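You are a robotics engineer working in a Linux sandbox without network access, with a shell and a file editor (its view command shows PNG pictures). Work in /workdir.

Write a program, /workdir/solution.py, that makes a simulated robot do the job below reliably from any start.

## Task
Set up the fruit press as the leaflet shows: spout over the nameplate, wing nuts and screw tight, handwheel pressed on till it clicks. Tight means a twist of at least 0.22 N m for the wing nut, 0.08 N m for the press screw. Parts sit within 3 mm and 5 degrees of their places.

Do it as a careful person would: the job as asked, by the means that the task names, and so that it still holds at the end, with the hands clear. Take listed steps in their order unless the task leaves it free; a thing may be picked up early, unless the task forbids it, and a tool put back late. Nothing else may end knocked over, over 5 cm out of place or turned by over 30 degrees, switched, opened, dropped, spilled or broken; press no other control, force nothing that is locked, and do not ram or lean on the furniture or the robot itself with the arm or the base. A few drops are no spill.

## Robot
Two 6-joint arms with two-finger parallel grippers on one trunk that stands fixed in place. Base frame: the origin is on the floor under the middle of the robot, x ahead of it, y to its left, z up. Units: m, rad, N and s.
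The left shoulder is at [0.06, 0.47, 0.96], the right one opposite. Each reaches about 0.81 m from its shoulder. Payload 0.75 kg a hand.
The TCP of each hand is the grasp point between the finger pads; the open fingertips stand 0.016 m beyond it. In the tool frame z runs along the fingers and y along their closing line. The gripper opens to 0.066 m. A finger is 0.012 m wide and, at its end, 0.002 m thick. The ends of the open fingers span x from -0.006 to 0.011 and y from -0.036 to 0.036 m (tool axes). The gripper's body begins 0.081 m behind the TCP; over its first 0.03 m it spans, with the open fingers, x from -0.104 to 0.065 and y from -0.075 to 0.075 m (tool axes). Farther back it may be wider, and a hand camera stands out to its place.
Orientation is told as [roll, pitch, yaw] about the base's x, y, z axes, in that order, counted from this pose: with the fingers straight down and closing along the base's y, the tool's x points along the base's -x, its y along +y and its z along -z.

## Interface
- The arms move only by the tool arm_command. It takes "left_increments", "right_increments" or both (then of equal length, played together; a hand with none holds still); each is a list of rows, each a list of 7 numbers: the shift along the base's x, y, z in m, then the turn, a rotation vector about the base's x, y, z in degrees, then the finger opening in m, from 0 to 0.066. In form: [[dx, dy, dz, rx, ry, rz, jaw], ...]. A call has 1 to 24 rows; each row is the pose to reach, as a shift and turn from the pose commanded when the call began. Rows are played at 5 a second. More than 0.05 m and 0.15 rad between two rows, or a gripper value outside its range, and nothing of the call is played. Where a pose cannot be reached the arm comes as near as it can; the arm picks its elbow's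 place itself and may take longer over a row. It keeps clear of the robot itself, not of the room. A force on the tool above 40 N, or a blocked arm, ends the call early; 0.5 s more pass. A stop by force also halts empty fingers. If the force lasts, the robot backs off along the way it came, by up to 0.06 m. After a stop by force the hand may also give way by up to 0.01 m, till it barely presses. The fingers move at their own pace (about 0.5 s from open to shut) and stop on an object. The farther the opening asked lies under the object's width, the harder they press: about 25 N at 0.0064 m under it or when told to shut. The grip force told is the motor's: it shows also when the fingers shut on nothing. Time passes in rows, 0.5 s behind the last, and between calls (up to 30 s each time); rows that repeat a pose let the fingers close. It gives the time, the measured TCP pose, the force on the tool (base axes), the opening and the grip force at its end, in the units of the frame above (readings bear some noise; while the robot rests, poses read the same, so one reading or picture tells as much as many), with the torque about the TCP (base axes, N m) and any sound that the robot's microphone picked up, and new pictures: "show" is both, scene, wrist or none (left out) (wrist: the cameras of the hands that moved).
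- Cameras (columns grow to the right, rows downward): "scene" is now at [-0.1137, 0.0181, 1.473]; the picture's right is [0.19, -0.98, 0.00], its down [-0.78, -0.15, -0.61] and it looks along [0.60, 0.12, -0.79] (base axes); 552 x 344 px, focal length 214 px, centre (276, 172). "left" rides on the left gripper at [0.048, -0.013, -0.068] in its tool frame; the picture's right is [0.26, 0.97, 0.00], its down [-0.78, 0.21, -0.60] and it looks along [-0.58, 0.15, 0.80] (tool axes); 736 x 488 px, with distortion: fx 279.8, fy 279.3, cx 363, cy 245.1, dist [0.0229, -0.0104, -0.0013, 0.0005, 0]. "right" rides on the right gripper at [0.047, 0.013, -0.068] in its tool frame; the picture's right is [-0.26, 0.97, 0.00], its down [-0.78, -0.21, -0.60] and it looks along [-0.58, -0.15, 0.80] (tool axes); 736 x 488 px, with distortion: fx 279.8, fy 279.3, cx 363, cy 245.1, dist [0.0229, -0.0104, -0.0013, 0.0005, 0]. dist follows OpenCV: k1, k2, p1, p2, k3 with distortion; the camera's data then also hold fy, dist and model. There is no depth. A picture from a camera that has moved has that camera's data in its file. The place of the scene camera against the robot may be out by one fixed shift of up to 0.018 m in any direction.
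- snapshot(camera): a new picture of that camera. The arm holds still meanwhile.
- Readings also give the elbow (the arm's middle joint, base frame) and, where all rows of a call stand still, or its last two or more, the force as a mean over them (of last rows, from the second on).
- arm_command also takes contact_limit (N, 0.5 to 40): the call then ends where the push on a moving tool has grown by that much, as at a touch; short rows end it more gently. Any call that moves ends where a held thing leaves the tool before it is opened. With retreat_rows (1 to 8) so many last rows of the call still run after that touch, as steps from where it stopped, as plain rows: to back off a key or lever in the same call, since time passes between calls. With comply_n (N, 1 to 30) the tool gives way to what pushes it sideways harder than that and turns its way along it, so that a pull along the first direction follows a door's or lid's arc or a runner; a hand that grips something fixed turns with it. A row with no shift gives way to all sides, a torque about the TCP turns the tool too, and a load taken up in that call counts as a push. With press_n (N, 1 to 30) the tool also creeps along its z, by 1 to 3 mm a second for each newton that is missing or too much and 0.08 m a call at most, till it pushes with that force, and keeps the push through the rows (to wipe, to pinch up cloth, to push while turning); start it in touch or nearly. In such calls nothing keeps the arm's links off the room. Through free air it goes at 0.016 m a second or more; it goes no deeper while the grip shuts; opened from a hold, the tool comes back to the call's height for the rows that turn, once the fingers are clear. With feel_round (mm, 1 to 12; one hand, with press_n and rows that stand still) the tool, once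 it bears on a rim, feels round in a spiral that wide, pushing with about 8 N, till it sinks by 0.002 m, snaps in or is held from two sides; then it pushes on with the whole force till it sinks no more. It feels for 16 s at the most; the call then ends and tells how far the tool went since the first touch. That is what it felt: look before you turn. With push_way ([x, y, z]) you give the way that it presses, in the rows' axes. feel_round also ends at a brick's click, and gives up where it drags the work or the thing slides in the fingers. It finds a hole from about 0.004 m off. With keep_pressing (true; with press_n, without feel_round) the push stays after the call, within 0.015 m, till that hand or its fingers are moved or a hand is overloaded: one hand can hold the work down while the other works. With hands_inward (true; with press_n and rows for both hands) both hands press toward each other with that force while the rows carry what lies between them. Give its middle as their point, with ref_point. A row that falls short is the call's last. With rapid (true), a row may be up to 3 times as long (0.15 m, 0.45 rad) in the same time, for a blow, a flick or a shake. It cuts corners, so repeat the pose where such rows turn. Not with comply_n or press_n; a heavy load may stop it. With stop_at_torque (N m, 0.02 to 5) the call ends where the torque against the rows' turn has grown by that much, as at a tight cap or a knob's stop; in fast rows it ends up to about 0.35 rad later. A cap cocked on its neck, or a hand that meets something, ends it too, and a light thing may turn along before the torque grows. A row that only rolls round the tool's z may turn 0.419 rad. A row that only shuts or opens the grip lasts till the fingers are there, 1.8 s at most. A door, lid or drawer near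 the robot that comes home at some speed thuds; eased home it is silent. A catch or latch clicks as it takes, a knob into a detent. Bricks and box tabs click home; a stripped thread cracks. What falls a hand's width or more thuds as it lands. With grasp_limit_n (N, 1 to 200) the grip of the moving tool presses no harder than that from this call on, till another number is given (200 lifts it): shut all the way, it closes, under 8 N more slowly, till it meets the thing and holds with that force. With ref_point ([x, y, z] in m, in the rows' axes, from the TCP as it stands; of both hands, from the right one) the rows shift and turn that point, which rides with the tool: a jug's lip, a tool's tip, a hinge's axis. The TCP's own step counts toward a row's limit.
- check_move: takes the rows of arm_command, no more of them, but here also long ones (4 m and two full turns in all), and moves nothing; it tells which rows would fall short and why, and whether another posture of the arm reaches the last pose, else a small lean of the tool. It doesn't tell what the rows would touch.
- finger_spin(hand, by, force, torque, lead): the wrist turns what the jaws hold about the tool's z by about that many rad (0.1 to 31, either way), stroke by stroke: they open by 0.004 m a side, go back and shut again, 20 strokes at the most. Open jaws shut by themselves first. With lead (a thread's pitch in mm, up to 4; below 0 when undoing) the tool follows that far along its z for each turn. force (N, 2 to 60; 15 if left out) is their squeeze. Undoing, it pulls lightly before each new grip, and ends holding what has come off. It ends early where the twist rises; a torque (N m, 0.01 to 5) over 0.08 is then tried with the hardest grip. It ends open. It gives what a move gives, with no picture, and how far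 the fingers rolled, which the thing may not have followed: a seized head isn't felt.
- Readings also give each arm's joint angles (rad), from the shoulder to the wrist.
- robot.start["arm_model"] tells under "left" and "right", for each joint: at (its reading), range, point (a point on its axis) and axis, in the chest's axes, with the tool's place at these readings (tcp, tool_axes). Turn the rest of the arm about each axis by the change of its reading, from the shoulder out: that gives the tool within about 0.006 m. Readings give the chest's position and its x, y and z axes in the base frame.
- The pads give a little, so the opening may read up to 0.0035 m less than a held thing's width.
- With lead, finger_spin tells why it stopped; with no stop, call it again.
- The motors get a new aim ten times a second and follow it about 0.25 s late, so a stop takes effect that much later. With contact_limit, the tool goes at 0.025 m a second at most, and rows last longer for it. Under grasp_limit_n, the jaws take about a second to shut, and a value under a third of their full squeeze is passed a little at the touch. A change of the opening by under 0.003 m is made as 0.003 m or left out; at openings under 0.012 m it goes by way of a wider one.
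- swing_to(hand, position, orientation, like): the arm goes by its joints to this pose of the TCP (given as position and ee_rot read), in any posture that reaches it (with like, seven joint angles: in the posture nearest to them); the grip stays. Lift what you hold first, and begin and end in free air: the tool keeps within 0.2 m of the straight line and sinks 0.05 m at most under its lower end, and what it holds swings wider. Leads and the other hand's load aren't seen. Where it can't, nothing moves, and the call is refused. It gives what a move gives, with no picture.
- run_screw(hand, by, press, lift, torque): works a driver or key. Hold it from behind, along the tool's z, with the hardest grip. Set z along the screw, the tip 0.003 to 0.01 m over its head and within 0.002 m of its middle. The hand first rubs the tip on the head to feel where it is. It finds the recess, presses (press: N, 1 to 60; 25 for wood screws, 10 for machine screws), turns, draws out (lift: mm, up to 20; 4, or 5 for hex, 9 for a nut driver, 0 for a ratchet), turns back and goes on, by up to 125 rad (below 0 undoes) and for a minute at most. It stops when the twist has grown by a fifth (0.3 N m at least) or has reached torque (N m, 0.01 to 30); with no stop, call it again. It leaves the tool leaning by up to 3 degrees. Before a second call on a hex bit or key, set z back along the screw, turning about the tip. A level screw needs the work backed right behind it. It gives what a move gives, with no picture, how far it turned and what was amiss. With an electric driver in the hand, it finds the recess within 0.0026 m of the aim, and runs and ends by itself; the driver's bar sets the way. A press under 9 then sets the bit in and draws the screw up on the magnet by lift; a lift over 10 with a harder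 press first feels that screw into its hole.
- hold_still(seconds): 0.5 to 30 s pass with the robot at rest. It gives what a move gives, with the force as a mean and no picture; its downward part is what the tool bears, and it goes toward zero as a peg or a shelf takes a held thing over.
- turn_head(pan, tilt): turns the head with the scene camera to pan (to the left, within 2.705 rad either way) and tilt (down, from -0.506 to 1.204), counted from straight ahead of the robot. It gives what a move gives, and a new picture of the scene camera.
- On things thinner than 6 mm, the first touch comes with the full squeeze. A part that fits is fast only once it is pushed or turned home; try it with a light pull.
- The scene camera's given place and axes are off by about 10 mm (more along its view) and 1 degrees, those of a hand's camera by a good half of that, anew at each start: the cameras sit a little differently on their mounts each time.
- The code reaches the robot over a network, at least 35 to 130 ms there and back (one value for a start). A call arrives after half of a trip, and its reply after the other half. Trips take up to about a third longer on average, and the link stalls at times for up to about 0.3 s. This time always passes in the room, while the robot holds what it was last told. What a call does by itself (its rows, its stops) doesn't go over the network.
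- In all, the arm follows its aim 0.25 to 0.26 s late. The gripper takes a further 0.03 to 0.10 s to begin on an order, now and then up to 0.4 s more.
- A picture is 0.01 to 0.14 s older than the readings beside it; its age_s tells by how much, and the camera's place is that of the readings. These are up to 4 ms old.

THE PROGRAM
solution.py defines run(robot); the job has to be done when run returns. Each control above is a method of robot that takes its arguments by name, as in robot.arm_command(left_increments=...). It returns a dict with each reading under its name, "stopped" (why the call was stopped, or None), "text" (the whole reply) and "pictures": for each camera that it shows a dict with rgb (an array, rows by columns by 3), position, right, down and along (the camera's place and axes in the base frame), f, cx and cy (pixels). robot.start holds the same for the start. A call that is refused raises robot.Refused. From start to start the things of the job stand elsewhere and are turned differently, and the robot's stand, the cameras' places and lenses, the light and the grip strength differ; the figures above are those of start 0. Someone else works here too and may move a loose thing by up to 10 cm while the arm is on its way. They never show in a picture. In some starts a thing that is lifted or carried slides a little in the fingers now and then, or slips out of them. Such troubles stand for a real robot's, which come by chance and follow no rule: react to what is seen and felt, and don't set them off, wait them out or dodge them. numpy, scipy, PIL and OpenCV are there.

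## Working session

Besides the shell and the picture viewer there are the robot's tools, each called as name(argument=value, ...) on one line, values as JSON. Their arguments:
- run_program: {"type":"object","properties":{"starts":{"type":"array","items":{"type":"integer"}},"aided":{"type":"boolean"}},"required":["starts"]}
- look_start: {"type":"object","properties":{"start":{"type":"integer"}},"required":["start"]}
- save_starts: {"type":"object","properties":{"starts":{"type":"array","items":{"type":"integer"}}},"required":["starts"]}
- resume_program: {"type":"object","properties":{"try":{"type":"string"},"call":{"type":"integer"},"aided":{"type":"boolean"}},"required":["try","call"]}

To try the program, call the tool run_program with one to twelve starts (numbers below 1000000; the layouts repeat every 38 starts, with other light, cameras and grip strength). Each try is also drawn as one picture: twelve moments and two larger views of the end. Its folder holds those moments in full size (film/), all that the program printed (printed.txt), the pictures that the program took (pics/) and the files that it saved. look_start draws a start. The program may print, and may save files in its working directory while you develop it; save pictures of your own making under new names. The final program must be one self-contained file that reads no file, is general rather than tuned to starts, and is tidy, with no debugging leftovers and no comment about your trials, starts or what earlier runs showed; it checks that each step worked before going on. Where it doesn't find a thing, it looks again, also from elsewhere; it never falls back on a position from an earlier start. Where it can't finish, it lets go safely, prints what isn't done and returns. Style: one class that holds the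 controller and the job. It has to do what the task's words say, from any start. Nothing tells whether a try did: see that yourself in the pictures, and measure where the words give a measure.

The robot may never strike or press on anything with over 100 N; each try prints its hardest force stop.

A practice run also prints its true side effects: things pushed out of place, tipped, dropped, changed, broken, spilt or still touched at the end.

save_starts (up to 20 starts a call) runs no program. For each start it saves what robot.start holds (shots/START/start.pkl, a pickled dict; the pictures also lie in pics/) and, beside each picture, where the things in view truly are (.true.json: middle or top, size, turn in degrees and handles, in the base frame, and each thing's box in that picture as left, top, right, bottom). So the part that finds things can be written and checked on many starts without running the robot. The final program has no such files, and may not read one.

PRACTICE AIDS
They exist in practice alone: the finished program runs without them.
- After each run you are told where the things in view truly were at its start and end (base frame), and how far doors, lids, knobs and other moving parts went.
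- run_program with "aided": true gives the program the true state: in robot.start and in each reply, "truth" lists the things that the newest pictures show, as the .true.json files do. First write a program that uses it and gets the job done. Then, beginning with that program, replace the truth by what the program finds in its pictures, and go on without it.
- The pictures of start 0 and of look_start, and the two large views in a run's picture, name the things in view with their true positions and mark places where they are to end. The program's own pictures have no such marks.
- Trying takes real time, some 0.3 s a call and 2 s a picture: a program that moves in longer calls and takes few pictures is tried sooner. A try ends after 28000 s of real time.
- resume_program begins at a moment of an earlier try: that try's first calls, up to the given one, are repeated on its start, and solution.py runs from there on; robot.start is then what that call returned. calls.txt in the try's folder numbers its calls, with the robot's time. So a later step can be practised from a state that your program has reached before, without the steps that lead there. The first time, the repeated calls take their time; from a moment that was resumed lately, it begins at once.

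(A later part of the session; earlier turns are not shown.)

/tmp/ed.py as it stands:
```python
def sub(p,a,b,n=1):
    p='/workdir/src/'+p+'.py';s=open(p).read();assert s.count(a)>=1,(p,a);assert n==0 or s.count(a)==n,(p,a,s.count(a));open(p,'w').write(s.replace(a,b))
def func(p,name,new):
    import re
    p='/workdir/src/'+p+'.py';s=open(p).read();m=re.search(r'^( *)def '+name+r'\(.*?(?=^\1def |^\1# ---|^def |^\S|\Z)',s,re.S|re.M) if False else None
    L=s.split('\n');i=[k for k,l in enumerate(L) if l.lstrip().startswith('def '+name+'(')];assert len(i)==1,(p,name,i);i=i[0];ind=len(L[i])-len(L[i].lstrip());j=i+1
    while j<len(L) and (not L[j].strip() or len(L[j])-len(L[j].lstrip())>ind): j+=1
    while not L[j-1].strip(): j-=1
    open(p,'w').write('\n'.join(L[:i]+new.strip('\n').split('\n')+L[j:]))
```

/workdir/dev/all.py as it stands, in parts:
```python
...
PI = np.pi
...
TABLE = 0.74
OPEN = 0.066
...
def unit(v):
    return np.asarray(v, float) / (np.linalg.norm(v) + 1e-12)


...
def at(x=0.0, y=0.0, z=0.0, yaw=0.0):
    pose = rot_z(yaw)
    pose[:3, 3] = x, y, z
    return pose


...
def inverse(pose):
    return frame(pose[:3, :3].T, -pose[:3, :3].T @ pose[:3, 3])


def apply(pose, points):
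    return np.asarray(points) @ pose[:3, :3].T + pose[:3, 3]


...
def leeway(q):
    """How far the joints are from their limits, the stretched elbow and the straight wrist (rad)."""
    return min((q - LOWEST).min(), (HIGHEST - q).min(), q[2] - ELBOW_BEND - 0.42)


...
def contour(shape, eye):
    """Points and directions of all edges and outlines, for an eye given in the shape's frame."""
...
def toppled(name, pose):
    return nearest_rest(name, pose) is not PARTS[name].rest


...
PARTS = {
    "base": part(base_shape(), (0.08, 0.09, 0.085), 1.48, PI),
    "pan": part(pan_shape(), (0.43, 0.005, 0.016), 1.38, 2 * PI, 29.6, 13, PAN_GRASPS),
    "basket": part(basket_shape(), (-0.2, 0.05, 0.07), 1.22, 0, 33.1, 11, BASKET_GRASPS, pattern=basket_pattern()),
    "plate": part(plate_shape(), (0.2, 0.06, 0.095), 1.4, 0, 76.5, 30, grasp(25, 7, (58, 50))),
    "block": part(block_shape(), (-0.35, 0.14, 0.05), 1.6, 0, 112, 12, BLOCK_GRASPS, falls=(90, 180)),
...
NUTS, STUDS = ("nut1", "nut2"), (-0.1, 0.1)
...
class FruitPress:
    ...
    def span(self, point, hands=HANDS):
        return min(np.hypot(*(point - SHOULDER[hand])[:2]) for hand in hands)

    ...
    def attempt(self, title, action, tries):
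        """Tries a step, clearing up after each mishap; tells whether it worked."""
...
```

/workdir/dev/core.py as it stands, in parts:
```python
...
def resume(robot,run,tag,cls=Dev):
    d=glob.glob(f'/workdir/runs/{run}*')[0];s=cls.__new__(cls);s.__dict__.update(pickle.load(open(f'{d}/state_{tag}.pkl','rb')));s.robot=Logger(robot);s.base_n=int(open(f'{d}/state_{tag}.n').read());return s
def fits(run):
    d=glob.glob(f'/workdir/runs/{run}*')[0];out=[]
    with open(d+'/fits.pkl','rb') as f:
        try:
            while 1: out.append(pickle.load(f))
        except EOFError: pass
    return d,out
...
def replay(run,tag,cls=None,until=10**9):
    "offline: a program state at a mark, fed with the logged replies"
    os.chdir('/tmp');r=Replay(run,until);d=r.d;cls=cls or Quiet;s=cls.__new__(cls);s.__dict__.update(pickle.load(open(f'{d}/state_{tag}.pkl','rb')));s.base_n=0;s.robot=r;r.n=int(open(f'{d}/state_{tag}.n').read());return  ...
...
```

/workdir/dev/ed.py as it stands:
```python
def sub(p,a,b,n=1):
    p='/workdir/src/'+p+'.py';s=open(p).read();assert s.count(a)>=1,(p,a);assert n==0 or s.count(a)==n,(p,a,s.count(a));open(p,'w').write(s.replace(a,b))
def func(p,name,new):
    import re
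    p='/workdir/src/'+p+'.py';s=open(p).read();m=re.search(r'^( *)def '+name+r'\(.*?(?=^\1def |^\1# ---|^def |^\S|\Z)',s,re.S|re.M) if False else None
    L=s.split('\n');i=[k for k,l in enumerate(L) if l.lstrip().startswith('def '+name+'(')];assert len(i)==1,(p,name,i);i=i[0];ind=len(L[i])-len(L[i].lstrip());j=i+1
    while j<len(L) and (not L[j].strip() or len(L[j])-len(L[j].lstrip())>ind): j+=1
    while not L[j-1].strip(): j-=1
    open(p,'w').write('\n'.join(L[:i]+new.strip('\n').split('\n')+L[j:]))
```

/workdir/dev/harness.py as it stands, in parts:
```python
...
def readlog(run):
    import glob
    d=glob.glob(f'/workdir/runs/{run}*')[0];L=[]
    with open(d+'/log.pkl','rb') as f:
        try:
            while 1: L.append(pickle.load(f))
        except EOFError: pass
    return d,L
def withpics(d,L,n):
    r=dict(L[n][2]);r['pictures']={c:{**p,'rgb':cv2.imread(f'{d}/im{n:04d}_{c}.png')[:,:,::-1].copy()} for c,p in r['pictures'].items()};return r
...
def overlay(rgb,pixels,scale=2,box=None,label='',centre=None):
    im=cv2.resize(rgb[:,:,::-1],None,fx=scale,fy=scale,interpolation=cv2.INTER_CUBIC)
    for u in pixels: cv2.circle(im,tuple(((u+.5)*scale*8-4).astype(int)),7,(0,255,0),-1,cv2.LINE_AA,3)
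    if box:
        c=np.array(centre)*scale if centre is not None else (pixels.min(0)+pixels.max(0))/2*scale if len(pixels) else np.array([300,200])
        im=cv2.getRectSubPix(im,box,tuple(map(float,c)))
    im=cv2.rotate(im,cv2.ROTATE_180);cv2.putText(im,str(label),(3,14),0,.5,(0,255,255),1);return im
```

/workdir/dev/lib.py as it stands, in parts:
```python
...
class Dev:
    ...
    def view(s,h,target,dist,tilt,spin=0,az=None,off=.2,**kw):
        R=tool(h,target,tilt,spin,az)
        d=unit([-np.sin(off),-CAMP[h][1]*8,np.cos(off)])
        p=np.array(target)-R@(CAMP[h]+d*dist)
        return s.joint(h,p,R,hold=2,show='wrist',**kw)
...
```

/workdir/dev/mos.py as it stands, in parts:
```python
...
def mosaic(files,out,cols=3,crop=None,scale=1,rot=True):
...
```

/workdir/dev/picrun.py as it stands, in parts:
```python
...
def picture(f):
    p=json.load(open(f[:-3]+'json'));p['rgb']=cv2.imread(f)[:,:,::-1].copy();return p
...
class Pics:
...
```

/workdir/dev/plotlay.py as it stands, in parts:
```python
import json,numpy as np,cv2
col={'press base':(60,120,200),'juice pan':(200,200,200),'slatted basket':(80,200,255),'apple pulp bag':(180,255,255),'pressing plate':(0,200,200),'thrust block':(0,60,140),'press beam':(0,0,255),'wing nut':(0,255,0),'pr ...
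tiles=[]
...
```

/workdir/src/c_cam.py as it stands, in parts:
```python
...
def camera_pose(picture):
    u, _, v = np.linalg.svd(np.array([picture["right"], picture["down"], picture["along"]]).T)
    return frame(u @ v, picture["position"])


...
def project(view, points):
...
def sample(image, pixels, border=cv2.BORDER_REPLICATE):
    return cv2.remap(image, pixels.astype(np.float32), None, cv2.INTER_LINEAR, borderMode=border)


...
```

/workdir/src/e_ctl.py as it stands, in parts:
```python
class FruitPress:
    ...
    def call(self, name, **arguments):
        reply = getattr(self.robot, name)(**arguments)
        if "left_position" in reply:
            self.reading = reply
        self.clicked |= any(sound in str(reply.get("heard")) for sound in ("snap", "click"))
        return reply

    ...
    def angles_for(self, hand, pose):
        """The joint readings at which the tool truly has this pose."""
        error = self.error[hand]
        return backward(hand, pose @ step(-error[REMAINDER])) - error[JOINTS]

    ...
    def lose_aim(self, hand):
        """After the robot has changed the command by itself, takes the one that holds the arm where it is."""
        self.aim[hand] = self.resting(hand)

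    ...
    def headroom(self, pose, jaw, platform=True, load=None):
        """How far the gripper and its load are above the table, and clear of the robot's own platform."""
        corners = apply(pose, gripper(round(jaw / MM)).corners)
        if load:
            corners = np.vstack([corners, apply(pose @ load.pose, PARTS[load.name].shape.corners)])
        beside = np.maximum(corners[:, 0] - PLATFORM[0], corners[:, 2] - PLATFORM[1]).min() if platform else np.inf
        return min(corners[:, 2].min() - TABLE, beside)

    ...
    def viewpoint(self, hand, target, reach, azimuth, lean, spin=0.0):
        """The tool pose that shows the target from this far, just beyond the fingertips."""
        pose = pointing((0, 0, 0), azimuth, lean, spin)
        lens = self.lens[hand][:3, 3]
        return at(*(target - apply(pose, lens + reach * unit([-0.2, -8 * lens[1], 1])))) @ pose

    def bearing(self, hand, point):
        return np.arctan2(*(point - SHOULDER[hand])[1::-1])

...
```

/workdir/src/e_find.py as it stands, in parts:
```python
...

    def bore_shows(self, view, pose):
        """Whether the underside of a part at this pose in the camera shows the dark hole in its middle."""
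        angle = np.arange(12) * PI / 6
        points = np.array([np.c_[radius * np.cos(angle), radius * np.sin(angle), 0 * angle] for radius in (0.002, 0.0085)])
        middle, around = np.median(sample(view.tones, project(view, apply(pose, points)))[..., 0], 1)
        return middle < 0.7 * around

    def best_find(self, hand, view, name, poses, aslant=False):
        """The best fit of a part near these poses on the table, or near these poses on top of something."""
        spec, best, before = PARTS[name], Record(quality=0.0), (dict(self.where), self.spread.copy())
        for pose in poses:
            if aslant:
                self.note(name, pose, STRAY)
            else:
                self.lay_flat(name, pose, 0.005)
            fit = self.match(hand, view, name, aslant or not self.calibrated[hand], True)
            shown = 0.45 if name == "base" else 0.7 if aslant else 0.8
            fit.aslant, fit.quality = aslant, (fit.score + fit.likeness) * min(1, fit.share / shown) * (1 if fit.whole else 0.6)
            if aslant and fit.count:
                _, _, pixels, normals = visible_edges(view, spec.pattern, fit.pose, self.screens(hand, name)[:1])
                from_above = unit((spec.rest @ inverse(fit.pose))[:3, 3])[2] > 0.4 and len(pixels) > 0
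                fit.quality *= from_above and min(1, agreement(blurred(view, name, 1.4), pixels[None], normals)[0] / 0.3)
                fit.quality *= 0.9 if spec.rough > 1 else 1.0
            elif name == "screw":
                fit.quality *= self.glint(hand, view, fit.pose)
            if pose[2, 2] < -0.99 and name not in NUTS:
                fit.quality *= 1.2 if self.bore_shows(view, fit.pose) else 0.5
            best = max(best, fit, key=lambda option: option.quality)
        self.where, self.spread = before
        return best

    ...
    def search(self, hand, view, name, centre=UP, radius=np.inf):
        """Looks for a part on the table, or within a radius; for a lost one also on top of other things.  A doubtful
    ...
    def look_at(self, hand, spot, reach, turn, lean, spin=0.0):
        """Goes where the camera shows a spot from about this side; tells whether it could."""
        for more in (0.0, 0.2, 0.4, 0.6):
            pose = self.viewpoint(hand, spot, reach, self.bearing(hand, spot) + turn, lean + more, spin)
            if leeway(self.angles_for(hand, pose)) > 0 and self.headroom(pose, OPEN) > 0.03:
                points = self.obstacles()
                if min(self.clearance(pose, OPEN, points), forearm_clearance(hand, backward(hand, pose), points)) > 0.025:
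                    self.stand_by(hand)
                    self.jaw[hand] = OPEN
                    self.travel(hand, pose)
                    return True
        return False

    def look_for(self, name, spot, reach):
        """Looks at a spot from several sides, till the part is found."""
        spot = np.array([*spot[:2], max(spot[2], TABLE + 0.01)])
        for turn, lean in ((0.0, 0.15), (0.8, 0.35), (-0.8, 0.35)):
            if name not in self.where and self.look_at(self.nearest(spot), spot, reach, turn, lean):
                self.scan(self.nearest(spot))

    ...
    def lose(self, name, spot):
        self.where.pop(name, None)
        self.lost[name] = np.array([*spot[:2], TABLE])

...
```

```bash
cd /workdir; python3 -c "
import sys;sys.path.insert(0,'dev')
from core import *
d,F=fits('054_start397');ims=[]
for n in [580,582,584,633,635,643,567,684,686]:
  for f in glob.glob(f'{d}/im{n:04d}_*.png'):
    fs=[x for x in F if x[0]==n and x[2]=='block'];px=np.vstack([x[4] for x in fs]+[np.zeros((0,2))])
    ims.append(overlay(cv2.imread(f)[:,:,::-1],px,1.6,(500,330),f'{n} '+' '.join(f'{x[2]}{x[3]:.2f}' for x in fs),None if len(px) else (330,190)))
mosaic(ims,cols=3)
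"
```

```text
(no output)
```

View /workdir/dev/v.png

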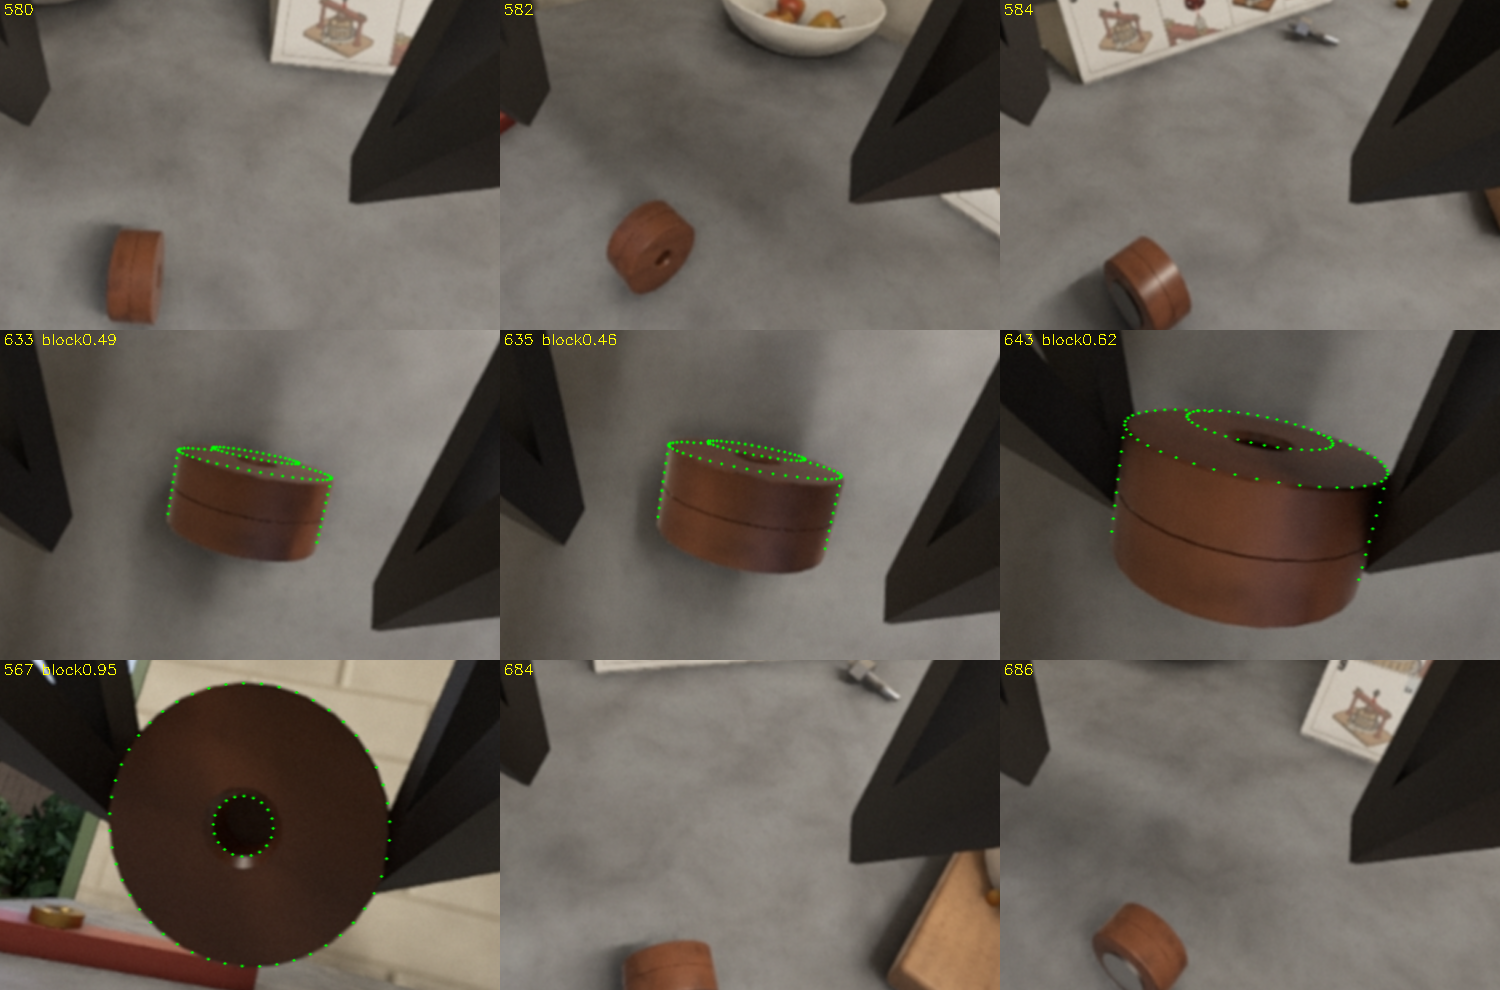

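```bash
cd /workdir; grep -n -A14 -E "^def (underside|contour|model|ring|flank)\(" src/a_geom.py; sed -n 60,100p src/c_cam.py; cat dev/picrun.py; python3 - <<'E'
import sys;sys.path.insert(0,'dev')
from core import *
d,L=readlog('054_start397')
for n,(name,kw,r) in enumerate(L):
    if 'out of reach' in r.get('text',''):
        print(n,name,list(kw),len(list(kw.values())[0]),L[n-1][2].get('right_position'),np.array(list(kw.values())[0])[[0,1,-1]].round(2).tolist(),r['right_position'],r['right_joint angles'],[l for l in r['text'].split('\n') if 'reach' in l])
E
```

```text
181:def ring(radius, z, count, pose=EYE, gap=0.0):
182-    c, s = np.cos(around(count, gap)), np.sin(around(count, gap))
183-    points = apply(pose, np.c_[radius * c, radius * s, np.full(count, z)] * MM)
184-    return [("edge", np.c_[points, np.c_[-s, c, 0 * c] @ pose[:3, :3].T])]
185-
186-
187:def underside(items):
188-    """Edges that count only when they are seen from below; from above they are lost in the shadow."""
189-    return [("under", points) for _, points in items]
190-
191-
192-def solid(corners, pose=EYE):
193-    return [("solid", apply(pose, np.array(corners) * MM))]
194-
195-
196-def box(x, y, z, pose=EYE):
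197-    return solid(list(itertools.product(x, y, z)), pose)
198-
199-
200:def flank(r0, z0, r1, z1, count, pose=EYE):
201-    """The outline of a cone or cylinder, which depends on where it is seen from."""
202-    return [("flank", (r0 * MM, z0 * MM, r1 * MM, z1 * MM, count, pose))]
203-
204-
205-def lathe(profile, count, pose=EYE):
206-    """A convex turned body from (radius, z) pairs, with so many outline points on each stretch."""
207-    angle = np.arange(16) * PI / 8
208-    body = solid([(r * np.cos(a), r * np.sin(a), z) for r, z in profile for a in angle], pose)
209-    return body + [item for a, b in zip(profile, profile[1:]) if count for item in flank(*a, *b, count, pose)]
210-
211-
212-def bulge(profile, count, gap=0.0):
213-    """A round edge that runs through the profile's outermost point as the eye sees it; with radii below 0, the innermost."""
214-    return [("bulge", (np.array(profile) * MM, around(count, gap) + PI * (profile[0][0] < 0)))]
--
229:def model(items):
230-    def of(kind):
231-        return [value for key, value in items if key == kind]
232-
233-    faces, cloud = [], []
234-    for corners in of("solid"):
235-        hull = ConvexHull(corners)
236-        faces.append(hull.equations[np.unique(hull.equations.round(4), axis=0, return_index=True)[1]])
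237-        for a, b in corners[np.unique(np.sort(hull.simplices[:, [0, 1, 1, 2, 2, 0]].reshape(-1, 2)), axis=0)]:
238-            cloud.append(np.linspace(a, b, int(np.linalg.norm(b - a) / 0.004) + 2))
239-    cloud = np.vstack(cloud)
240-    cloud = cloud[np.unique((cloud / 0.004).round(), axis=0, return_index=True)[1]]
241-    return Record(edges=np.vstack(of("edge") + [np.zeros((0, 6))]), under=of("under"), flanks=of("flank"), bulges=of("bulge"),
242-                  cloud=cloud, solids=of("solid"), corners=np.vstack(of("solid")), faces=np.vstack(faces).astype(np.float32),
243-                  first=np.cumsum([0] + [len(f) for f in faces[:-1]]))
--
265:def contour(shape, eye):
266-    """Points and directions of all edges and outlines, for an eye given in the shape's frame."""
267-    pieces = [shape.edges] + shape.under * bool(eye[2] < 0.03)
268-    for r0, z0, r1, z1, count, pose in shape.flanks:
269-        seen = (eye - pose[:3, 3]) @ pose[:3, :3]
270-        cosine = (r0 + (r1 - r0) / (z1 - z0) * (seen[2] - z0)) / max(np.hypot(*seen[:2]), 1e-9)
271-        share = (np.arange(count)[:, None] + 1.0) / (count + 1) if abs(cosine) < 1 else np.full((count, 1), np.nan)
272-        for side in (1, -1):
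273-            angle = np.arctan2(seen[1], seen[0]) + side * np.arccos(np.clip(cosine, -1, 1))
274-            a, b = apply(pose, [(r * np.cos(angle), r * np.sin(angle), z) for r, z in ((r0, z0), (r1, z1))])
275-            pieces.append(np.c_[a + share * (b - a), np.tile(unit(b - a), (count, 1))])
276-    for profile, angle in shape.bulges:
277-        c, s = np.cos(angle), np.sin(angle)
278-        out = np.arctan2(profile[:, 0] - (eye[0] * c + eye[1] * s)[:, None], eye[2] - profile[:, 1])
279-        r, z = profile[out.argmax(1)].T
    """Which points, given in the camera's frame, lie within the picture."""
    pixels = project(view, points)
    return (points[..., 2] > 0.01) & ((pixels > 3) & (pixels < np.array(view.rgb.shape[1::-1]) - 4)).all(-1)


def visible_edges(view, shape, pose, others=()):
    """Indices, points, pixels and normals of the edges that show; poses are in the camera's frame."""
    eye = inverse(pose)[:3, 3]
    edges = contour(shape, eye)
    index = np.flatnonzero(np.isfinite(edges[:, 0]))
    index = index[in_sight(view, apply(pose, edges[index, :3]))]
    index = index[~hidden(shape, edges[index, :3], eye, -0.0002)]
    for other, other_pose in others:
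        back = inverse(other_pose)
        index = index[~hidden(other, apply(back @ pose, edges[index, :3]), back[:3, 3], 0.0007)]
    points = edges[index, :3]
    pixels = project(view, apply(pose, points))
    along = project(view, apply(pose, points + edges[index, 3:] * 1e-4)) - pixels
    along /= np.linalg.norm(along, axis=1, keepdims=True) + 1e-12
    return index, points, pixels, along[:, ::-1] * [-1, 1]


def nearest_edges(view, pixels, normals, reach):
    """For each pixel, how far along its normal the likeliest edge lies, and how much to trust it."""
    steps = np.arange(-reach - 1, reach + 1.01, 0.5)
    spots = pixels[:, None] + steps[:, None] * normals[:, None]
    profile = sum(sample(view.tones, spots + k * normals[:, None, ::-1] * [1, -1]) for k in (-1, 0, 1)) / 3
    slope = np.linalg.norm(profile[:, 2:] - profile[:, :-2], axis=2)
    middle, steps = slope[:, 1:-1], steps[2:-2]
    peak = (middle >= slope[:, :-2]) & (middle > slope[:, 2:])
    best = (peak * np.minimum(middle, 20 + 0.2 * middle) * np.exp(-((steps / reach) ** 2))).argmax(1)
    row = np.arange(len(best))
    a, b, c = slope[row, best], slope[row, best + 1], slope[row, best + 2]
    found = peak[row, best]
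    return steps[best] + found * 0.25 * (a - c) / np.minimum(a - 2 * b + c, -1e-6), found * np.clip((b - 2) / 6, 0, 1)


def edge_rates(view, pose, points, normals):
    """How each edge point moves along its normal as the shape steps in its own frame."""
    seen = apply(pose, points)
    pixels = project(view, seen)
"offline: feeds the pictures of an unlogged try to the finder"
from core import *
import json
def picture(f):
    p=json.load(open(f[:-3]+'json'));p['rgb']=cv2.imread(f)[:,:,::-1].copy();return p
def fake(run,s0):
    d=glob.glob(f'/workdir/runs/{run}*')[0]+'/pics/'
    return d
LENS={'left':([0.048,-0.013,-0.068],[0.26,0.97,0],[-0.78,0.21,-0.60],[-0.58,0.15,0.80])}
class Pics:
    Refused=RuntimeError
    def __init__(s,start):
        s.start=start;s.n=0
    def snapshot(s,camera): return {'pictures':{camera:s.pic},'text':''}
def reading_for(s,hand,pic):
    T=camera_pose(pic)@inverse(s.lens[hand]);q=backward(hand,T)*MIRROR[hand]
    s.reading={**s.reading,hand+'_position':T[:3,3],hand+'_ee_rot':Rotation.from_matrix((T@rot_y(PI))[:3,:3]).as_euler('xyz'),hand+'_joint angles':np.insert(q,2,0)}
def feed(run,start,upto=10**9,cls=Quiet):
    st=pickle.load(open(f'/workdir/shots/{start}/start.pkl','rb'));r=Pics(st);s=cls(r)
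    d=glob.glob(f'/workdir/runs/{run}_start{start}')[0]+'/pics/'
    for f in sorted(glob.glob(d+'*t.png'),key=lambda f:int(os.path.basename(f).split('_')[0]))[2:]:
        n,hand=os.path.basename(f)[:-4].split('_');r.n=int(n)
        if r.n>upto: break
        r.pic=picture(f);reading_for(s,hand,r.pic);yield s,hand
787 arm_command ['right_increments'] 10 None [[0.0, 0.0, -0.0, 0.88, 2.41, -5.98, 0.07], [0.0, 0.01, -0.0, 0.8, 4.57, -11.99, 0.07], [0.01, 0.04, -0.01, -10.17, 0.69, -47.04, 0.07]] [0.1389, -0.4935, 0.9533] [-0.286, -1.101, 0.0, 2.663, -0.002, 1.466, 0.445] ["right hand out of reach, approached as far as the arm can: row 2 (row 2: the arm would meet the robot's body; short by 0.005 m and 0.105 rad)"]
818 arm_command ['right_increments'] 10 None [[0.0, 0.0, -0.0, 0.92, 2.3, -5.9, 0.07], [0.0, 0.01, -0.0, 0.87, 4.45, -12.07, 0.07], [0.01, 0.04, -0.01, -9.92, 0.38, -46.71, 0.07]] [0.1383, -0.4953, 0.9464] [-0.269, -1.082, 0.0, 2.681, -0.017, 1.447, 0.503] ["right hand out of reach, approached as far as the arm can: row 2 (row 2: the arm would meet the robot's body; short by 0.003 m and 0.07 rad)"]
849 arm_command ['right_increments'] 10 None [[0.0, 0.0, -0.0, 0.94, 2.42, -5.99, 0.07], [0.0, 0.01, -0.0, 0.91, 4.58, -12.01, 0.07], [0.01, 0.04, -0.01, -9.84, 0.97, -46.75, 0.07]] [0.1374, -0.4942, 0.9485] [-0.284, -1.105, 0.0, 2.679, -0.007, 1.456, 0.456] ["right hand out of reach, approached as far as the arm can: row 2 (row 2: the arm would meet the robot's body; short by 0.004 m and 0.105 rad)"]
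880 arm_command ['right_increments'] 10 None [[0.0, 0.0, -0.0, 0.95, 2.35, -5.95, 0.07], [0.0, 0.01, -0.0, 0.93, 4.46, -11.93, 0.07], [0.01, 0.04, -0.01, -9.78, 0.65, -46.65, 0.07]] [0.14, -0.4934, 0.9482] [-0.236, -1.082, 0.0, 2.674, -0.021, 1.449, 0.539] ["right hand out of reach, approached as far as the arm can: row 2 (row 2: the arm would meet the robot's body; short by 0.003 m and 0.052 rad)"]
```

```bash
cd /workdir; sed -n 1,26p src/c_cam.py; grep -n "contour(" src/*.py; sed -n 265,268p src/a_geom.py
```

```text
# ---------------------------------------------------------------- pictures


def camera_pose(picture):
    u, _, v = np.linalg.svd(np.array([picture["right"], picture["down"], picture["along"]]).T)
    return frame(u @ v, picture["position"])


def prepare(picture, gain=1.0):
    """A picture as brightness and two colour contrasts, with its lens."""
    rgb = np.asarray(picture["rgb"], np.float32)
    r, g, b = cv2.split(rgb * gain)
    tones = cv2.GaussianBlur(cv2.merge([(r + g + b) / 3, (r - g) * 1.2, ((r + g) / 2 - b) * 1.2]), (0, 0), 0.6)
    smooth = cv2.GaussianBlur(tones, (0, 0), 1.0)
    gx, gy = cv2.Sobel(smooth, -1, 1, 0) / 8, cv2.Sobel(smooth, -1, 0, 1) / 8
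    xx, xy, yy = (gx * gx).sum(2), (gx * gy).sum(2), (gy * gy).sum(2)
    return Record(rgb=rgb, tones=tones, anchored=False, grain=np.dstack([xx - yy, 2 * xy]) / (xx + yy + 16)[..., None],
                  slope=np.sqrt(xx + yy), focal=np.array([picture["f"], picture["fy"]]),
                  centre=np.array([picture["cx"], picture["cy"]]), lens=np.array(picture["dist"], float))


def suited(view, name):
    """The picture as it suits a part: the bright steel of the screw has only faint edges."""
    return view.keen if name == "screw" else view


src/a_geom.py:265:def contour(shape, eye):
src/c_cam.py:68:    edges = contour(shape, eye)
src/c_cam.py:127:    edges = contour(shape, eye)[:, :3]
src/e_find.py:81:                edges = contour(spec.pattern, eye)
def contour(shape, eye):
    """Points and directions of all edges and outlines, for an eye given in the shape's frame."""
    pieces = [shape.edges] + shape.under * bool(eye[2] < 0.03)
    for r0, z0, r1, z1, count, pose in shape.flanks:
```

```bash
cd /workdir; cat > /tmp/e.py <<'E'
import sys;sys.path.insert(0,'/workdir/dev')
from ed import *
sub('a_geom','def contour(shape, eye):','def contour(shape, eye, fallen=False):')
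sub('a_geom','shape.under * bool(eye[2] < 0.03)','shape.under * bool(fallen or eye[2] < 0.03)')
sub('a_geom','"""Edges that count only when they are seen from below; from above they are lost in the shadow."""','"""Edges that count only when they are seen from below, or the part has fallen; else they are lost in the shadow."""')
sub('c_cam','''    edges = contour(shape, eye)
''','''    edges = contour(shape, eye, pose[:3, 2] @ view.up < 0.5)
''')
sub('c_cam','edges = contour(shape, eye)[:, :3]','edges = contour(shape, eye, pose[:3, 2] @ view.up < 0.5)[:, :3]')
sub('c_cam','slope=np.sqrt(xx + yy), focal=','slope=np.sqrt(xx + yy), up=camera_pose(picture)[2, :3], focal=')
func('e_find','bore_shows','''    def right_face(self, view, name, pose):
        """Whether a toppled part at this pose in the camera shows the face that it should: only the underside has a
        dark hole in its middle."""
        angle, facing = np.arange(12) * PI / 6, unit(inverse(pose)[:3, 3])[2]
        face = pose @ at(z=(facing > 0) * (PARTS[name].height - 0.002))
        points = np.array([np.c_[radius * np.cos(angle), radius * np.sin(angle), 0 * angle] for radius in (0.002, 0.0085)])
        middle, around = np.median(sample(view.tones, project(view, apply(face, points)))[..., 0], 1)
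        return (middle < 0.7 * around and facing < -0.25) or (middle > 0.85 * around and facing > 0.4)
''')
sub('e_find','''            if pose[2, 2] < -0.99 and name not in NUTS:
                fit.quality *= 1.2 if self.bore_shows(view, fit.pose) else 0.5
''','''            if name in ("block", "wheel") and toppled(name, pose):
                fit.quality *= 1.2 if self.right_face(view, name, fit.pose) else 0.5
''')
sub('e_find','''        for more in (0.0, 0.2, 0.4, 0.6):
            pose = self.viewpoint(hand, spot, reach, self.bearing(hand, spot) + turn, lean + more, spin)
            if leeway(self.angles_for(hand, pose)) > 0 and self.headroom(pose, OPEN) > 0.03:
''','''        for more in (0.0, 0.2, 0.4, 0.6, -0.3):
            pose = self.viewpoint(hand, spot, reach, self.bearing(hand, spot) + turn, lean + more, spin)
            if leeway(self.angles_for(hand, pose)) > 0 and self.headroom(pose, OPEN) > 0.03 and self.span(pose[:3, 3]) > 0.15:
''')
E
python3 /tmp/e.py; cat > dev/t63.py <<'E'
"the toppled block in the logged pictures of a try"
from picrun import *
import copy
run=sys.argv[1]
class C(Quiet):
    verbose=False
s=replay(run,'platep',C);st=copy.deepcopy({k:v for k,v in s.__dict__.items() if k!='robot'})
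d,L=readlog(run);C.verbose=True
for n in map(int,sys.argv[2:]):
    s=C.__new__(C);s.__dict__.update(copy.deepcopy(st));s.robot=Pics(None);s.robot.n=n
    r=withpics(d,L,n);hand=list(r['pictures'])[0];s.robot.pic=r['pictures'][hand]
    s.reading=[x[2] for x in L[:n] if 'left_position' in x[2]][-1]
    T=[t for t in L[n][2].get('truth') or [] if t['name']=='thrust block']
    s.lose('block',np.array(T[0]['centre'] if T else [.4,.4,0]));v=s.picture(hand);ok=s.search(hand,v,'block')
    print('   ',ok,ok and s.where['block'][:3,2].round(2),T and (T[0]['centre'],T[0]['tilt']))
E
cd dev; python3 t63.py 054_start397 550 580 582 584 586 588 590 592 594 596 598 600 602 607 611 617 631 657 684 686 688 690 692 694 696 700 743 745 770
```

```text
550 search left block 1.98 [0.429 0.38  0.765] (False, np.float64(180.0))
    True [ 0.  0. -1.] ([0.428, 0.384, 0.753], 180)
580 search left block 0.63 [0.456 0.428 0.765] (False, np.float64(90.0))
    False False ([0.454, 0.419, 0.765], 93)
582 search left block 1.51 [0.455 0.403 0.764] (False, np.float64(90.0))
    False False ([0.454, 0.419, 0.765], 93)
584 search left block 0.82 [0.682 0.187 0.764] (False, np.float64(90.0))
    False False ([0.454, 0.419, 0.765], 93)
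586 search left block 0.81 [0.832 0.609 0.741] (False, np.float64(0.0))
    False False ([0.454, 0.419, 0.765], 93)
588 search left block 1.49 [0.456 0.404 0.764] (False, np.float64(90.0))
    False False ([0.454, 0.419, 0.765], 93)
590 search left block 1.38 [0.456 0.404 0.764] (False, np.float64(90.0))
    False False ([0.454, 0.419, 0.765], 93)
592 search left block 1.6 [0.455 0.404 0.764] (False, np.float64(90.0))
    False False ([0.454, 0.419, 0.765], 93)
594 search left block 1.68 [0.455 0.403 0.764] (False, np.float64(90.0))
    True [ 0.02  1.   -0.  ] ([0.454, 0.419, 0.765], 93)
596 search left block 0.65 [0.408 0.567 0.752] (True, np.float64(10.0))
    False False ([0.454, 0.419, 0.765], 93)
598 search left block 0.67 [0.455 0.428 0.765] (False, np.float64(90.0))
    False False ([0.454, 0.419, 0.765], 93)
600 search left block 0.74 [0.333 0.568 0.763] (True, np.float64(19.0))
    False False ([0.454, 0.419, 0.765], 93)
602 search left block 0.85 [0.337 0.558 0.761] (True, np.float64(7.0))
    False False ([0.454, 0.419, 0.765], 93)
607 search right block 0.77 [ 0.72  -0.019  0.74 ] (False, np.float64(0.0))
    False False ([0.454, 0.419, 0.765], 93)
611 search right block 0.62 [ 0.266 -0.599  0.765] (False, np.float64(90.0))
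    False False ([0.454, 0.419, 0.765], 93)
617 search right block 0.57 [ 0.229 -0.618  0.765] (False, np.float64(90.0))
    False False ([0.454, 0.419, 0.765], 93)
631 search left block 0.66 [0.456 0.427 0.765] (False, np.float64(90.0))
    False False ([0.454, 0.419, 0.765], 93)
657 search left block 2.18 [0.572 0.375 0.766] (False, np.float64(180.0))
    True [ 0.  0. -1.] ([0.571, 0.378, 0.753], 180)
684 search left block 0.64 [0.298 0.133 0.876] (True, np.float64(28.0))
    False False ([0.352, 0.31, 0.765], 93)
686 search left block 1.33 [0.364 0.306 0.764] (False, np.float64(90.0))
    False False ([0.352, 0.31, 0.765], 93)
688 search left block 0.72 [0.322 0.17  0.772] (True, np.float64(36.0))
    False False ([0.352, 0.31, 0.765], 93)
690 search left block 0.69 [0.665 0.191 0.739] (False, np.float64(0.0))
    False False ([0.352, 0.31, 0.765], 93)
692 search left block 1.45 [0.365 0.306 0.764] (False, np.float64(90.0))
    False False ([0.352, 0.31, 0.765], 93)
694 search left block 0.76 [0.317 0.13  0.776] (True, np.float64(15.0))
    False False ([0.352, 0.31, 0.765], 93)
696 search left block 0.78 [0.705 0.052 0.742] (False, np.float64(0.0))
    False False ([0.352, 0.31, 0.765], 93)
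700 search left block 0.7 [0.281 0.127 0.891] (True, np.float64(39.0))
    False False ([0.352, 0.31, 0.765], 93)
743 search left block 0.68 [0.664 0.191 0.739] (False, np.float64(0.0))
    False False ([0.352, 0.31, 0.765], 93)
745 search left block 1.34 [0.364 0.307 0.764] (False, np.float64(90.0))
    False False ([0.352, 0.31, 0.765], 93)
770 search right block 1.0 [ 0.723 -0.019  0.765] (False, np.float64(90.0))
    False False ([0.352, 0.31, 0.765], 93)
```

```bash
cd /workdir/dev; sed -i 's/^class C(Quiet):/class C(Quiet):\n    def right_face(s,view,name,pose):\n        r=super().right_face(view,name,pose);P=s.tool(hand)@s.seat(hand)@pose\n        if T and np.linalg.norm(P[:3,3]-T[0]["centre"])<.03: print("      face",P[:3,3].round(3),P[:3,2].round(1),unit(inverse(pose)[:3,3])[2].round(2),r,round(s.last.score,2),round(s.last.likeness,2),round(s.last.share,2))\n        return r\n    def match(s,*a):\n        s.last=super().match(*a);return s.last/' t63.py;  python3 t63.py 054_start397 580 582 584 586  684 686 688 | uniq
```

```text
      face [0.456 0.428 0.765] [ 0. -1.  0.] 0.15 False 0.6 0.65 1.0
      face [0.455 0.404 0.765] [-0.  1. -0.] -0.06 False 0.62 0.63 1.01
      face [0.461 0.426 0.766] [-0.  0. -1.] -0.91 False 0.24 0.36 1.0
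580 search left block 0.63 [0.456 0.428 0.765] (False, np.float64(90.0))
    False False ([0.454, 0.419, 0.765], 93)
      face [0.456 0.426 0.764] [-0. -1.  0.] 0.49 False 0.52 0.58 1.0
      face [0.455 0.403 0.764] [ 0.  1. -0.] -0.43 True 0.59 0.66 1.0
      face [0.459 0.421 0.766] [-0.  0. -1.] -0.8 False 0.17 0.4 1.0
582 search left block 1.51 [0.455 0.403 0.764] (False, np.float64(90.0))
    False False ([0.454, 0.419, 0.765], 93)
      face [0.456 0.428 0.765] [ 0. -1.  0.] -0.3 False 0.52 0.51 1.0
      face [0.457 0.404 0.764] [-0.  1. -0.] 0.38 False 0.58 0.49 1.0
      face [0.456 0.413 0.766] [ 0. -0. -1.] -0.85 False 0.19 0.28 1.0
584 search left block 0.82 [0.682 0.187 0.764] (False, np.float64(90.0))
    False False ([0.454, 0.419, 0.765], 93)
      face [0.456 0.428 0.765] [ 0. -1.  0.] 0.06 False 0.55 0.66 1.0
      face [0.456 0.404 0.765] [-0.  1. -0.] 0.03 False 0.58 0.68 1.0
      face [0.46  0.427 0.766] [-0. -0. -1.] -0.93 False 0.22 0.32 1.0
586 search left block 0.81 [0.832 0.609 0.741] (False, np.float64(0.0))
    False False ([0.454, 0.419, 0.765], 93)
      face [0.341 0.308 0.765] [ 1.  -0.1  0. ] -0.25 False 0.52 0.48 1.0
      face [0.365 0.307 0.765] [-1.  0. -0.] 0.33 False 0.48 0.48 1.0
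      face [0.352 0.307 0.766] [-0. -0. -1.] -0.96 False 0.2 0.26 1.0
684 search left block 0.64 [0.298 0.133 0.876] (True, np.float64(28.0))
    False False ([0.352, 0.31, 0.765], 93)
      face [0.342 0.308 0.764] [ 1.  -0.1  0. ] -0.35 False 0.44 0.56 1.0
      face [0.364 0.306 0.764] [-1.  0. -0.] 0.45 True 0.51 0.6 1.0
      face [0.355 0.307 0.766] [-0. -0. -1.] -0.85 False 0.15 0.35 1.0
686 search left block 1.33 [0.364 0.306 0.764] (False, np.float64(90.0))
    False False ([0.352, 0.31, 0.765], 93)
      face [0.341 0.309 0.765] [ 1.  -0.1  0. ] -0.17 False 0.55 0.49 1.0
      face [0.368 0.308 0.765] [-1.  -0.1 -0. ] 0.19 False 0.36 0.38 1.0
      face [0.365 0.323 0.766] [-0.  0. -1.] -0.87 False 0.16 0.22 1.0
688 search left block 0.72 [0.322 0.17  0.772] (True, np.float64(36.0))
    False False ([0.352, 0.31, 0.765], 93)
```

```bash
cd /workdir; cat > /tmp/e.py <<'E'
import sys;sys.path.insert(0,'/workdir/dev')
from ed import *
sub('e_find','(middle > 0.85 * around and facing > 0.4)','(middle > 0.85 * around and facing > 0.3)')
sub('e_find','fit.quality *= 1.2 if self.right_face(view, name, fit.pose) else 0.5','fit.quality *= 1.45 + 0.25 * pose[2, 2] if self.right_face(view, name, fit.pose) else 0.5')
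sub('e_find','''        """Looks at a spot from several sides, till the part is found."""
        spot = np.array([*spot[:2], max(spot[2], TABLE + 0.01)])
        for turn, lean in ((0.0, 0.15), (0.8, 0.35), (-0.8, 0.35)):
''','''        """Looks at a spot from several sides, till the part is found; for one that may have toppled, from lower down too."""
        spot = np.array([*spot[:2], max(spot[2], TABLE + 0.01)])
        lower = [(0.0, 0.55), (1.2, 0.55), (-1.2, 0.55)] * bool(name in self.lost and PARTS[name].falls)
        for turn, lean in [(0.0, 0.15), (0.8, 0.35), (-0.8, 0.35)] + lower:
''')
E
python3 /tmp/e.py; cd dev; python3 t63.py 054_start397 580 582 584 586  684 686 688 692 770 772 611 715| grep -v face; grep -n "MARK platep" ../runs/054_start397/dev.txt; sed -n 540,552p ../runs/054_start397/calls.txt | cut -c1-150
```

```text
580 search left block 0.63 [0.456 0.428 0.765] (False, np.float64(90.0))
    False False ([0.454, 0.419, 0.765], 93)
582 search left block 1.82 [0.455 0.403 0.764] (False, np.float64(90.0))
    True [ 0.02  1.   -0.  ] ([0.454, 0.419, 0.765], 93)
584 search left block 1.55 [0.457 0.404 0.764] (False, np.float64(90.0))
    False False ([0.454, 0.419, 0.765], 93)
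586 search left block 0.81 [0.832 0.609 0.741] (False, np.float64(0.0))
    False False ([0.454, 0.419, 0.765], 93)
684 search left block 1.39 [0.365 0.307 0.765] (False, np.float64(90.0))
    False False ([0.352, 0.31, 0.765], 93)
686 search left block 1.61 [0.364 0.306 0.764] (False, np.float64(90.0))
    True [-1.    0.03 -0.  ] ([0.352, 0.31, 0.765], 93)
688 search left block 0.72 [0.322 0.17  0.772] (True, np.float64(36.0))
    False False ([0.352, 0.31, 0.765], 93)
692 search left block 1.75 [0.365 0.306 0.764] (False, np.float64(90.0))
    True [-1.    0.05 -0.  ] ([0.352, 0.31, 0.765], 93)
770 search right block 1.21 [ 0.723 -0.019  0.765] (False, np.float64(90.0))
    False False ([0.352, 0.31, 0.765], 93)
772 search right block 0.64 [ 0.212 -0.165  0.765] (False, np.float64(90.0))
    False False ([0.352, 0.31, 0.765], 93)
611 search right block 0.62 [ 0.266 -0.599  0.765] (False, np.float64(90.0))
    False False ([0.454, 0.419, 0.765], 93)
715 search right block 0.58 [ 0.269 -0.596  0.765] (False, np.float64(90.0))
    False False ([0.352, 0.31, 0.765], 93)
472:529 MARK platep 825.8 [([0.8, -0.6, -5.0], 0.839, 0)]
540 841.3 s arm_command
541 841.4 s snapshot
542 844.2 s arm_command
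543 845.2 s arm_command
544 846.4 s arm_command
545 847.8 s arm_command
546 849.0 s arm_command
547 851.7 s arm_command
548 851.8 s snapshot
549 854.5 s arm_command
550 854.6 s snapshot
551 861.3 s arm_command
552 861.4 s snapshot
```

```bash
cd /workdir; cat > solution.py <<'E'
import sys; sys.path.insert(0,'/workdir/dev')
from core import *
def run(robot):
    s=resume(robot,'054_start397','platep')
    print(s.attempt('put on the block',functools.partial(s.put_on,'block'),6))
E
```

```text
(no output)
```

resume_program(try="054_start397", call=529, aided=true)

```text
start 397: the program ran to its end; ended at 890 s after 53 calls; force stops 0; side effects: none; picture: runs/055_start397/film.png
truly, at the start (base frame, m): press base middle [0.445, 0.146, 0.833], turned -78.0 degrees; juice pan middle [0.489, 0.413, 0.752], turned -107.0 degrees; slatted basket middle [0.485, -0.072, 0.775], turned -83.0 degrees; apple pulp bag middle [0.447, -0.361, 0.77], turned -2.0 degrees; pressing plate middle [0.506, 0.576, 0.763], turned 15.0 degrees; thrust block middle [0.333, 0.392, 0.753], turned 38.0 degrees; press beam middle [0.294, 0.085, 0.752], turned 86.0 degrees; wing nut middle [0.255, 0.252, 0.75], turned 110.0 degrees; wing nut middle [0.583, -0.179, 0.75], turned -48.0 degrees; press screw middle [0.599, 0.041, 0.751], turned -153.0 degrees; handwheel middle [0.356, -0.275, 0.75], turned 6.0 degrees; screw holder middle [0.396, -0.175, 0.765], turned -90.0 degrees
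truly, at the end (base frame, m): press base middle [0.338, 0.032, 0.833], turned -56.0 degrees; juice pan middle [0.325, 0.023, 0.782], turned -56.0 degrees; slatted basket middle [0.338, 0.032, 0.809], turned -178.0 degrees; pressing plate middle [0.338, 0.031, 0.839], turned -61.0 degrees; thrust block middle [0.338, 0.031, 0.865], turned -13.0 degrees; press beam middle [0.331, 0.572, 0.752], turned -158.0 degrees; wing nut middle [0.255, 0.252, 0.75], turned 110.0 degrees; wing nut middle [0.583, -0.179, 0.75], turned -48.0 degrees; press screw middle [0.599, 0.041, 0.751], turned -153.0 degrees; handwheel middle [0.356, -0.275, 0.75], turned 6.0 degrees; screw holder middle [0.396, -0.175, 0.765], turned -90.0 degrees; fruit press leaflet middle [0.76, 0.112, 0.873], turned -93.0 degrees
put on the block: the arm was stopped on its way
True
```

```bash
cd /workdir; cut -c1-170 runs/055_start397/dev.txt | grep -v -E "sight (left|right) (base|pan|basket|bag|plate|beam|nut|screw|wheel|holder)" | head -50
```

```text
529 PLAN block left last 0.02 lean 0.0 drawback 0.0 0.8 s
531 sight left block 0.97 106 1.2 True [ 0.3  0.9 -0.8]
533 sight left block 0.98 106 0.7 True [-0.1  0.4 -0.2]
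534 settle True 1 [-0.3 -0.9  9.2  0.2 -0.   0. ] -> [ 1.   0.4  1.3  0.  -0.5  0.4]
537 descend 3 [-0.9  0.9 -0.2  0.1  0.4 -0.2] [-1.7  0.6  0.4]
537 settle True 0 [-0.9  0.9 -0.2  0.1  0.4 -0.2] -> [-0.9  0.9 -0.2  0.1  0.4 -0.2]
540 hold block 0.96 98 [ 0.1  0.1  0.1  0.3 -0.1 -0. ] w 0.0484
541 STOP ['stopped in row 5 (left hand): the held thing left the tool; the commanded pose is now the measured one']
541 TROUBLE put on the block the arm was stopped on its way
549 search left block 1.82 [0.411 0.354 0.74 ] (False, np.float64(0.0))
549 PLAN block left last 0.02 lean 0.0 drawback 0.0 0.8 s
551 sight left block 0.97 106 1.1 True [ 1.   0.8 -0.4]
553 sight left block 0.98 106 0.6 True [ 0.2  0.2 -0.2]
554 settle True 1 [ 0.5  0.1  8.8  0.  -0.3 -0.1] -> [ 0.9  0.3 -0.7  0.1 -0.3  0. ]
558 descend 4 [-0.2  1.1  0.6  0.1  0.2  0.2] [0.2 0.8 0.7]
558 settle True 0 [-0.2  1.1  0.6  0.1  0.2  0.2] -> [-0.2  1.1  0.6  0.1  0.2  0.2]
561 hold block 0.93 105 [ 0.4  0.1  0.3  0.1 -0.3 -0. ] w 0.0489
563 hold block 0.92 105 [-0.2  0.   0.1  0.1  0.2  0. ] w 0.0489
566 descend 3 [-0.4  1.4 -2.2  0.5  0.2  0.3] [-2.1  3.7 -1. ]
567 hold block 0.93 105 [-0.1  0.   0.1  0.1  0.1 -0. ] w 0.0489
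570 descend 3 [-0.6 -0.  -0.7 -0.  -0.  -0.3] [ 1.5 -2.3  0.8]
570 settle True 0 [-0.6 -0.  -0.7 -0.  -0.  -0.3] -> [-0.6 -0.  -0.7 -0.  -0.  -0.3]
574 descend 4 [-0.1 -0.1 -0.1  0.2  0.2 -0.1] [-3.2  5.4 -0.7]
574 descend 0 [-0.2  0.2 -4.1  0.2  0.2 -0.1] [-3.2  5.4 -0.7]
575 descend 1 [ 0.5 -0.9  1.6 -0.2 -0.2 -0.1] [ 1.  -2.2  9.9]
576 hold block 0.92 106 [-0.1  0.   0.   0.1  0.6 -0. ] w 0.0489
582 sight left block 0.83 106 0.6 True [-0.3 -0.4 -0. ]
582 SEATED block [ 0.7 -0.4 -0.4 -0.7 -0.1  0.1] 0.6999993036090335
582 MARK blockp 890.3 [([0.8, -0.6, 43.0], 0.865, 0)]
```

```bash
cd /workdir; cat > solution.py <<'E'
import sys; sys.path.insert(0,'/workdir/dev')
from core import *
def run(robot):
    s=resume(robot,'054_start397','platep');s.base_n=547;s.reading=robot.start
    s.lose_aim('left');s.jaw['left']=OPEN;s.lose('block',np.array([.42,.37,0]))
    print(s.attempt('put on the block',functools.partial(s.put_on,'block'),6))
E
```

```text
(no output)
```

resume_program(try="054_start397", call=547, aided=true)

```text
start 397: the program ran to its end; ended at 1774 s after 427 calls; force stops 0; side effects: none; picture: runs/056_start397/film.png
truly, at the start (base frame, m): press base middle [0.445, 0.146, 0.833], turned -78.0 degrees; juice pan middle [0.489, 0.413, 0.752], turned -107.0 degrees; slatted basket middle [0.485, -0.072, 0.775], turned -83.0 degrees; apple pulp bag middle [0.447, -0.361, 0.77], turned -2.0 degrees; pressing plate middle [0.506, 0.576, 0.763], turned 15.0 degrees; thrust block middle [0.333, 0.392, 0.753], turned 38.0 degrees; press beam middle [0.294, 0.085, 0.752], turned 86.0 degrees; wing nut middle [0.255, 0.252, 0.75], turned 110.0 degrees; wing nut middle [0.583, -0.179, 0.75], turned -48.0 degrees; press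 screw middle [0.599, 0.041, 0.751], turned -153.0 degrees; handwheel middle [0.356, -0.275, 0.75], turned 6.0 degrees; screw holder middle [0.396, -0.175, 0.765], turned -90.0 degrees
truly, at the end (base frame, m): press base middle [0.338, 0.032, 0.833], turned -56.0 degrees; juice pan middle [0.325, 0.023, 0.782], turned -56.0 degrees; slatted basket middle [0.337, 0.031, 0.809], turned -178.0 degrees; apple pulp bag middle [0.337, 0.031, 0.804], turned 35.0 degrees; pressing plate middle [0.338, 0.031, 0.839], turned -61.0 degrees; thrust block middle [0.338, 0.031, 0.865], turned -178.0 degrees; press beam middle [0.331, 0.572, 0.752], turned -158.0 degrees; wing nut middle [0.255, 0.252, 0.75], turned 110.0 degrees; wing nut middle [0.583, -0.179, 0.75], turned -48.0 degrees; handwheel middle [0.356, -0.275, 0.75], turned 6.0 degrees; screw holder middle [0.396, -0.175, 0.765], turned -90.0 degrees; fruit press leaflet middle [0.76, 0.112, 0.873], turned -93.0 degrees
put on the block: not found: block
put on the block: not found: block
put on the block: not found: block
put on the block: not found: block
True
```

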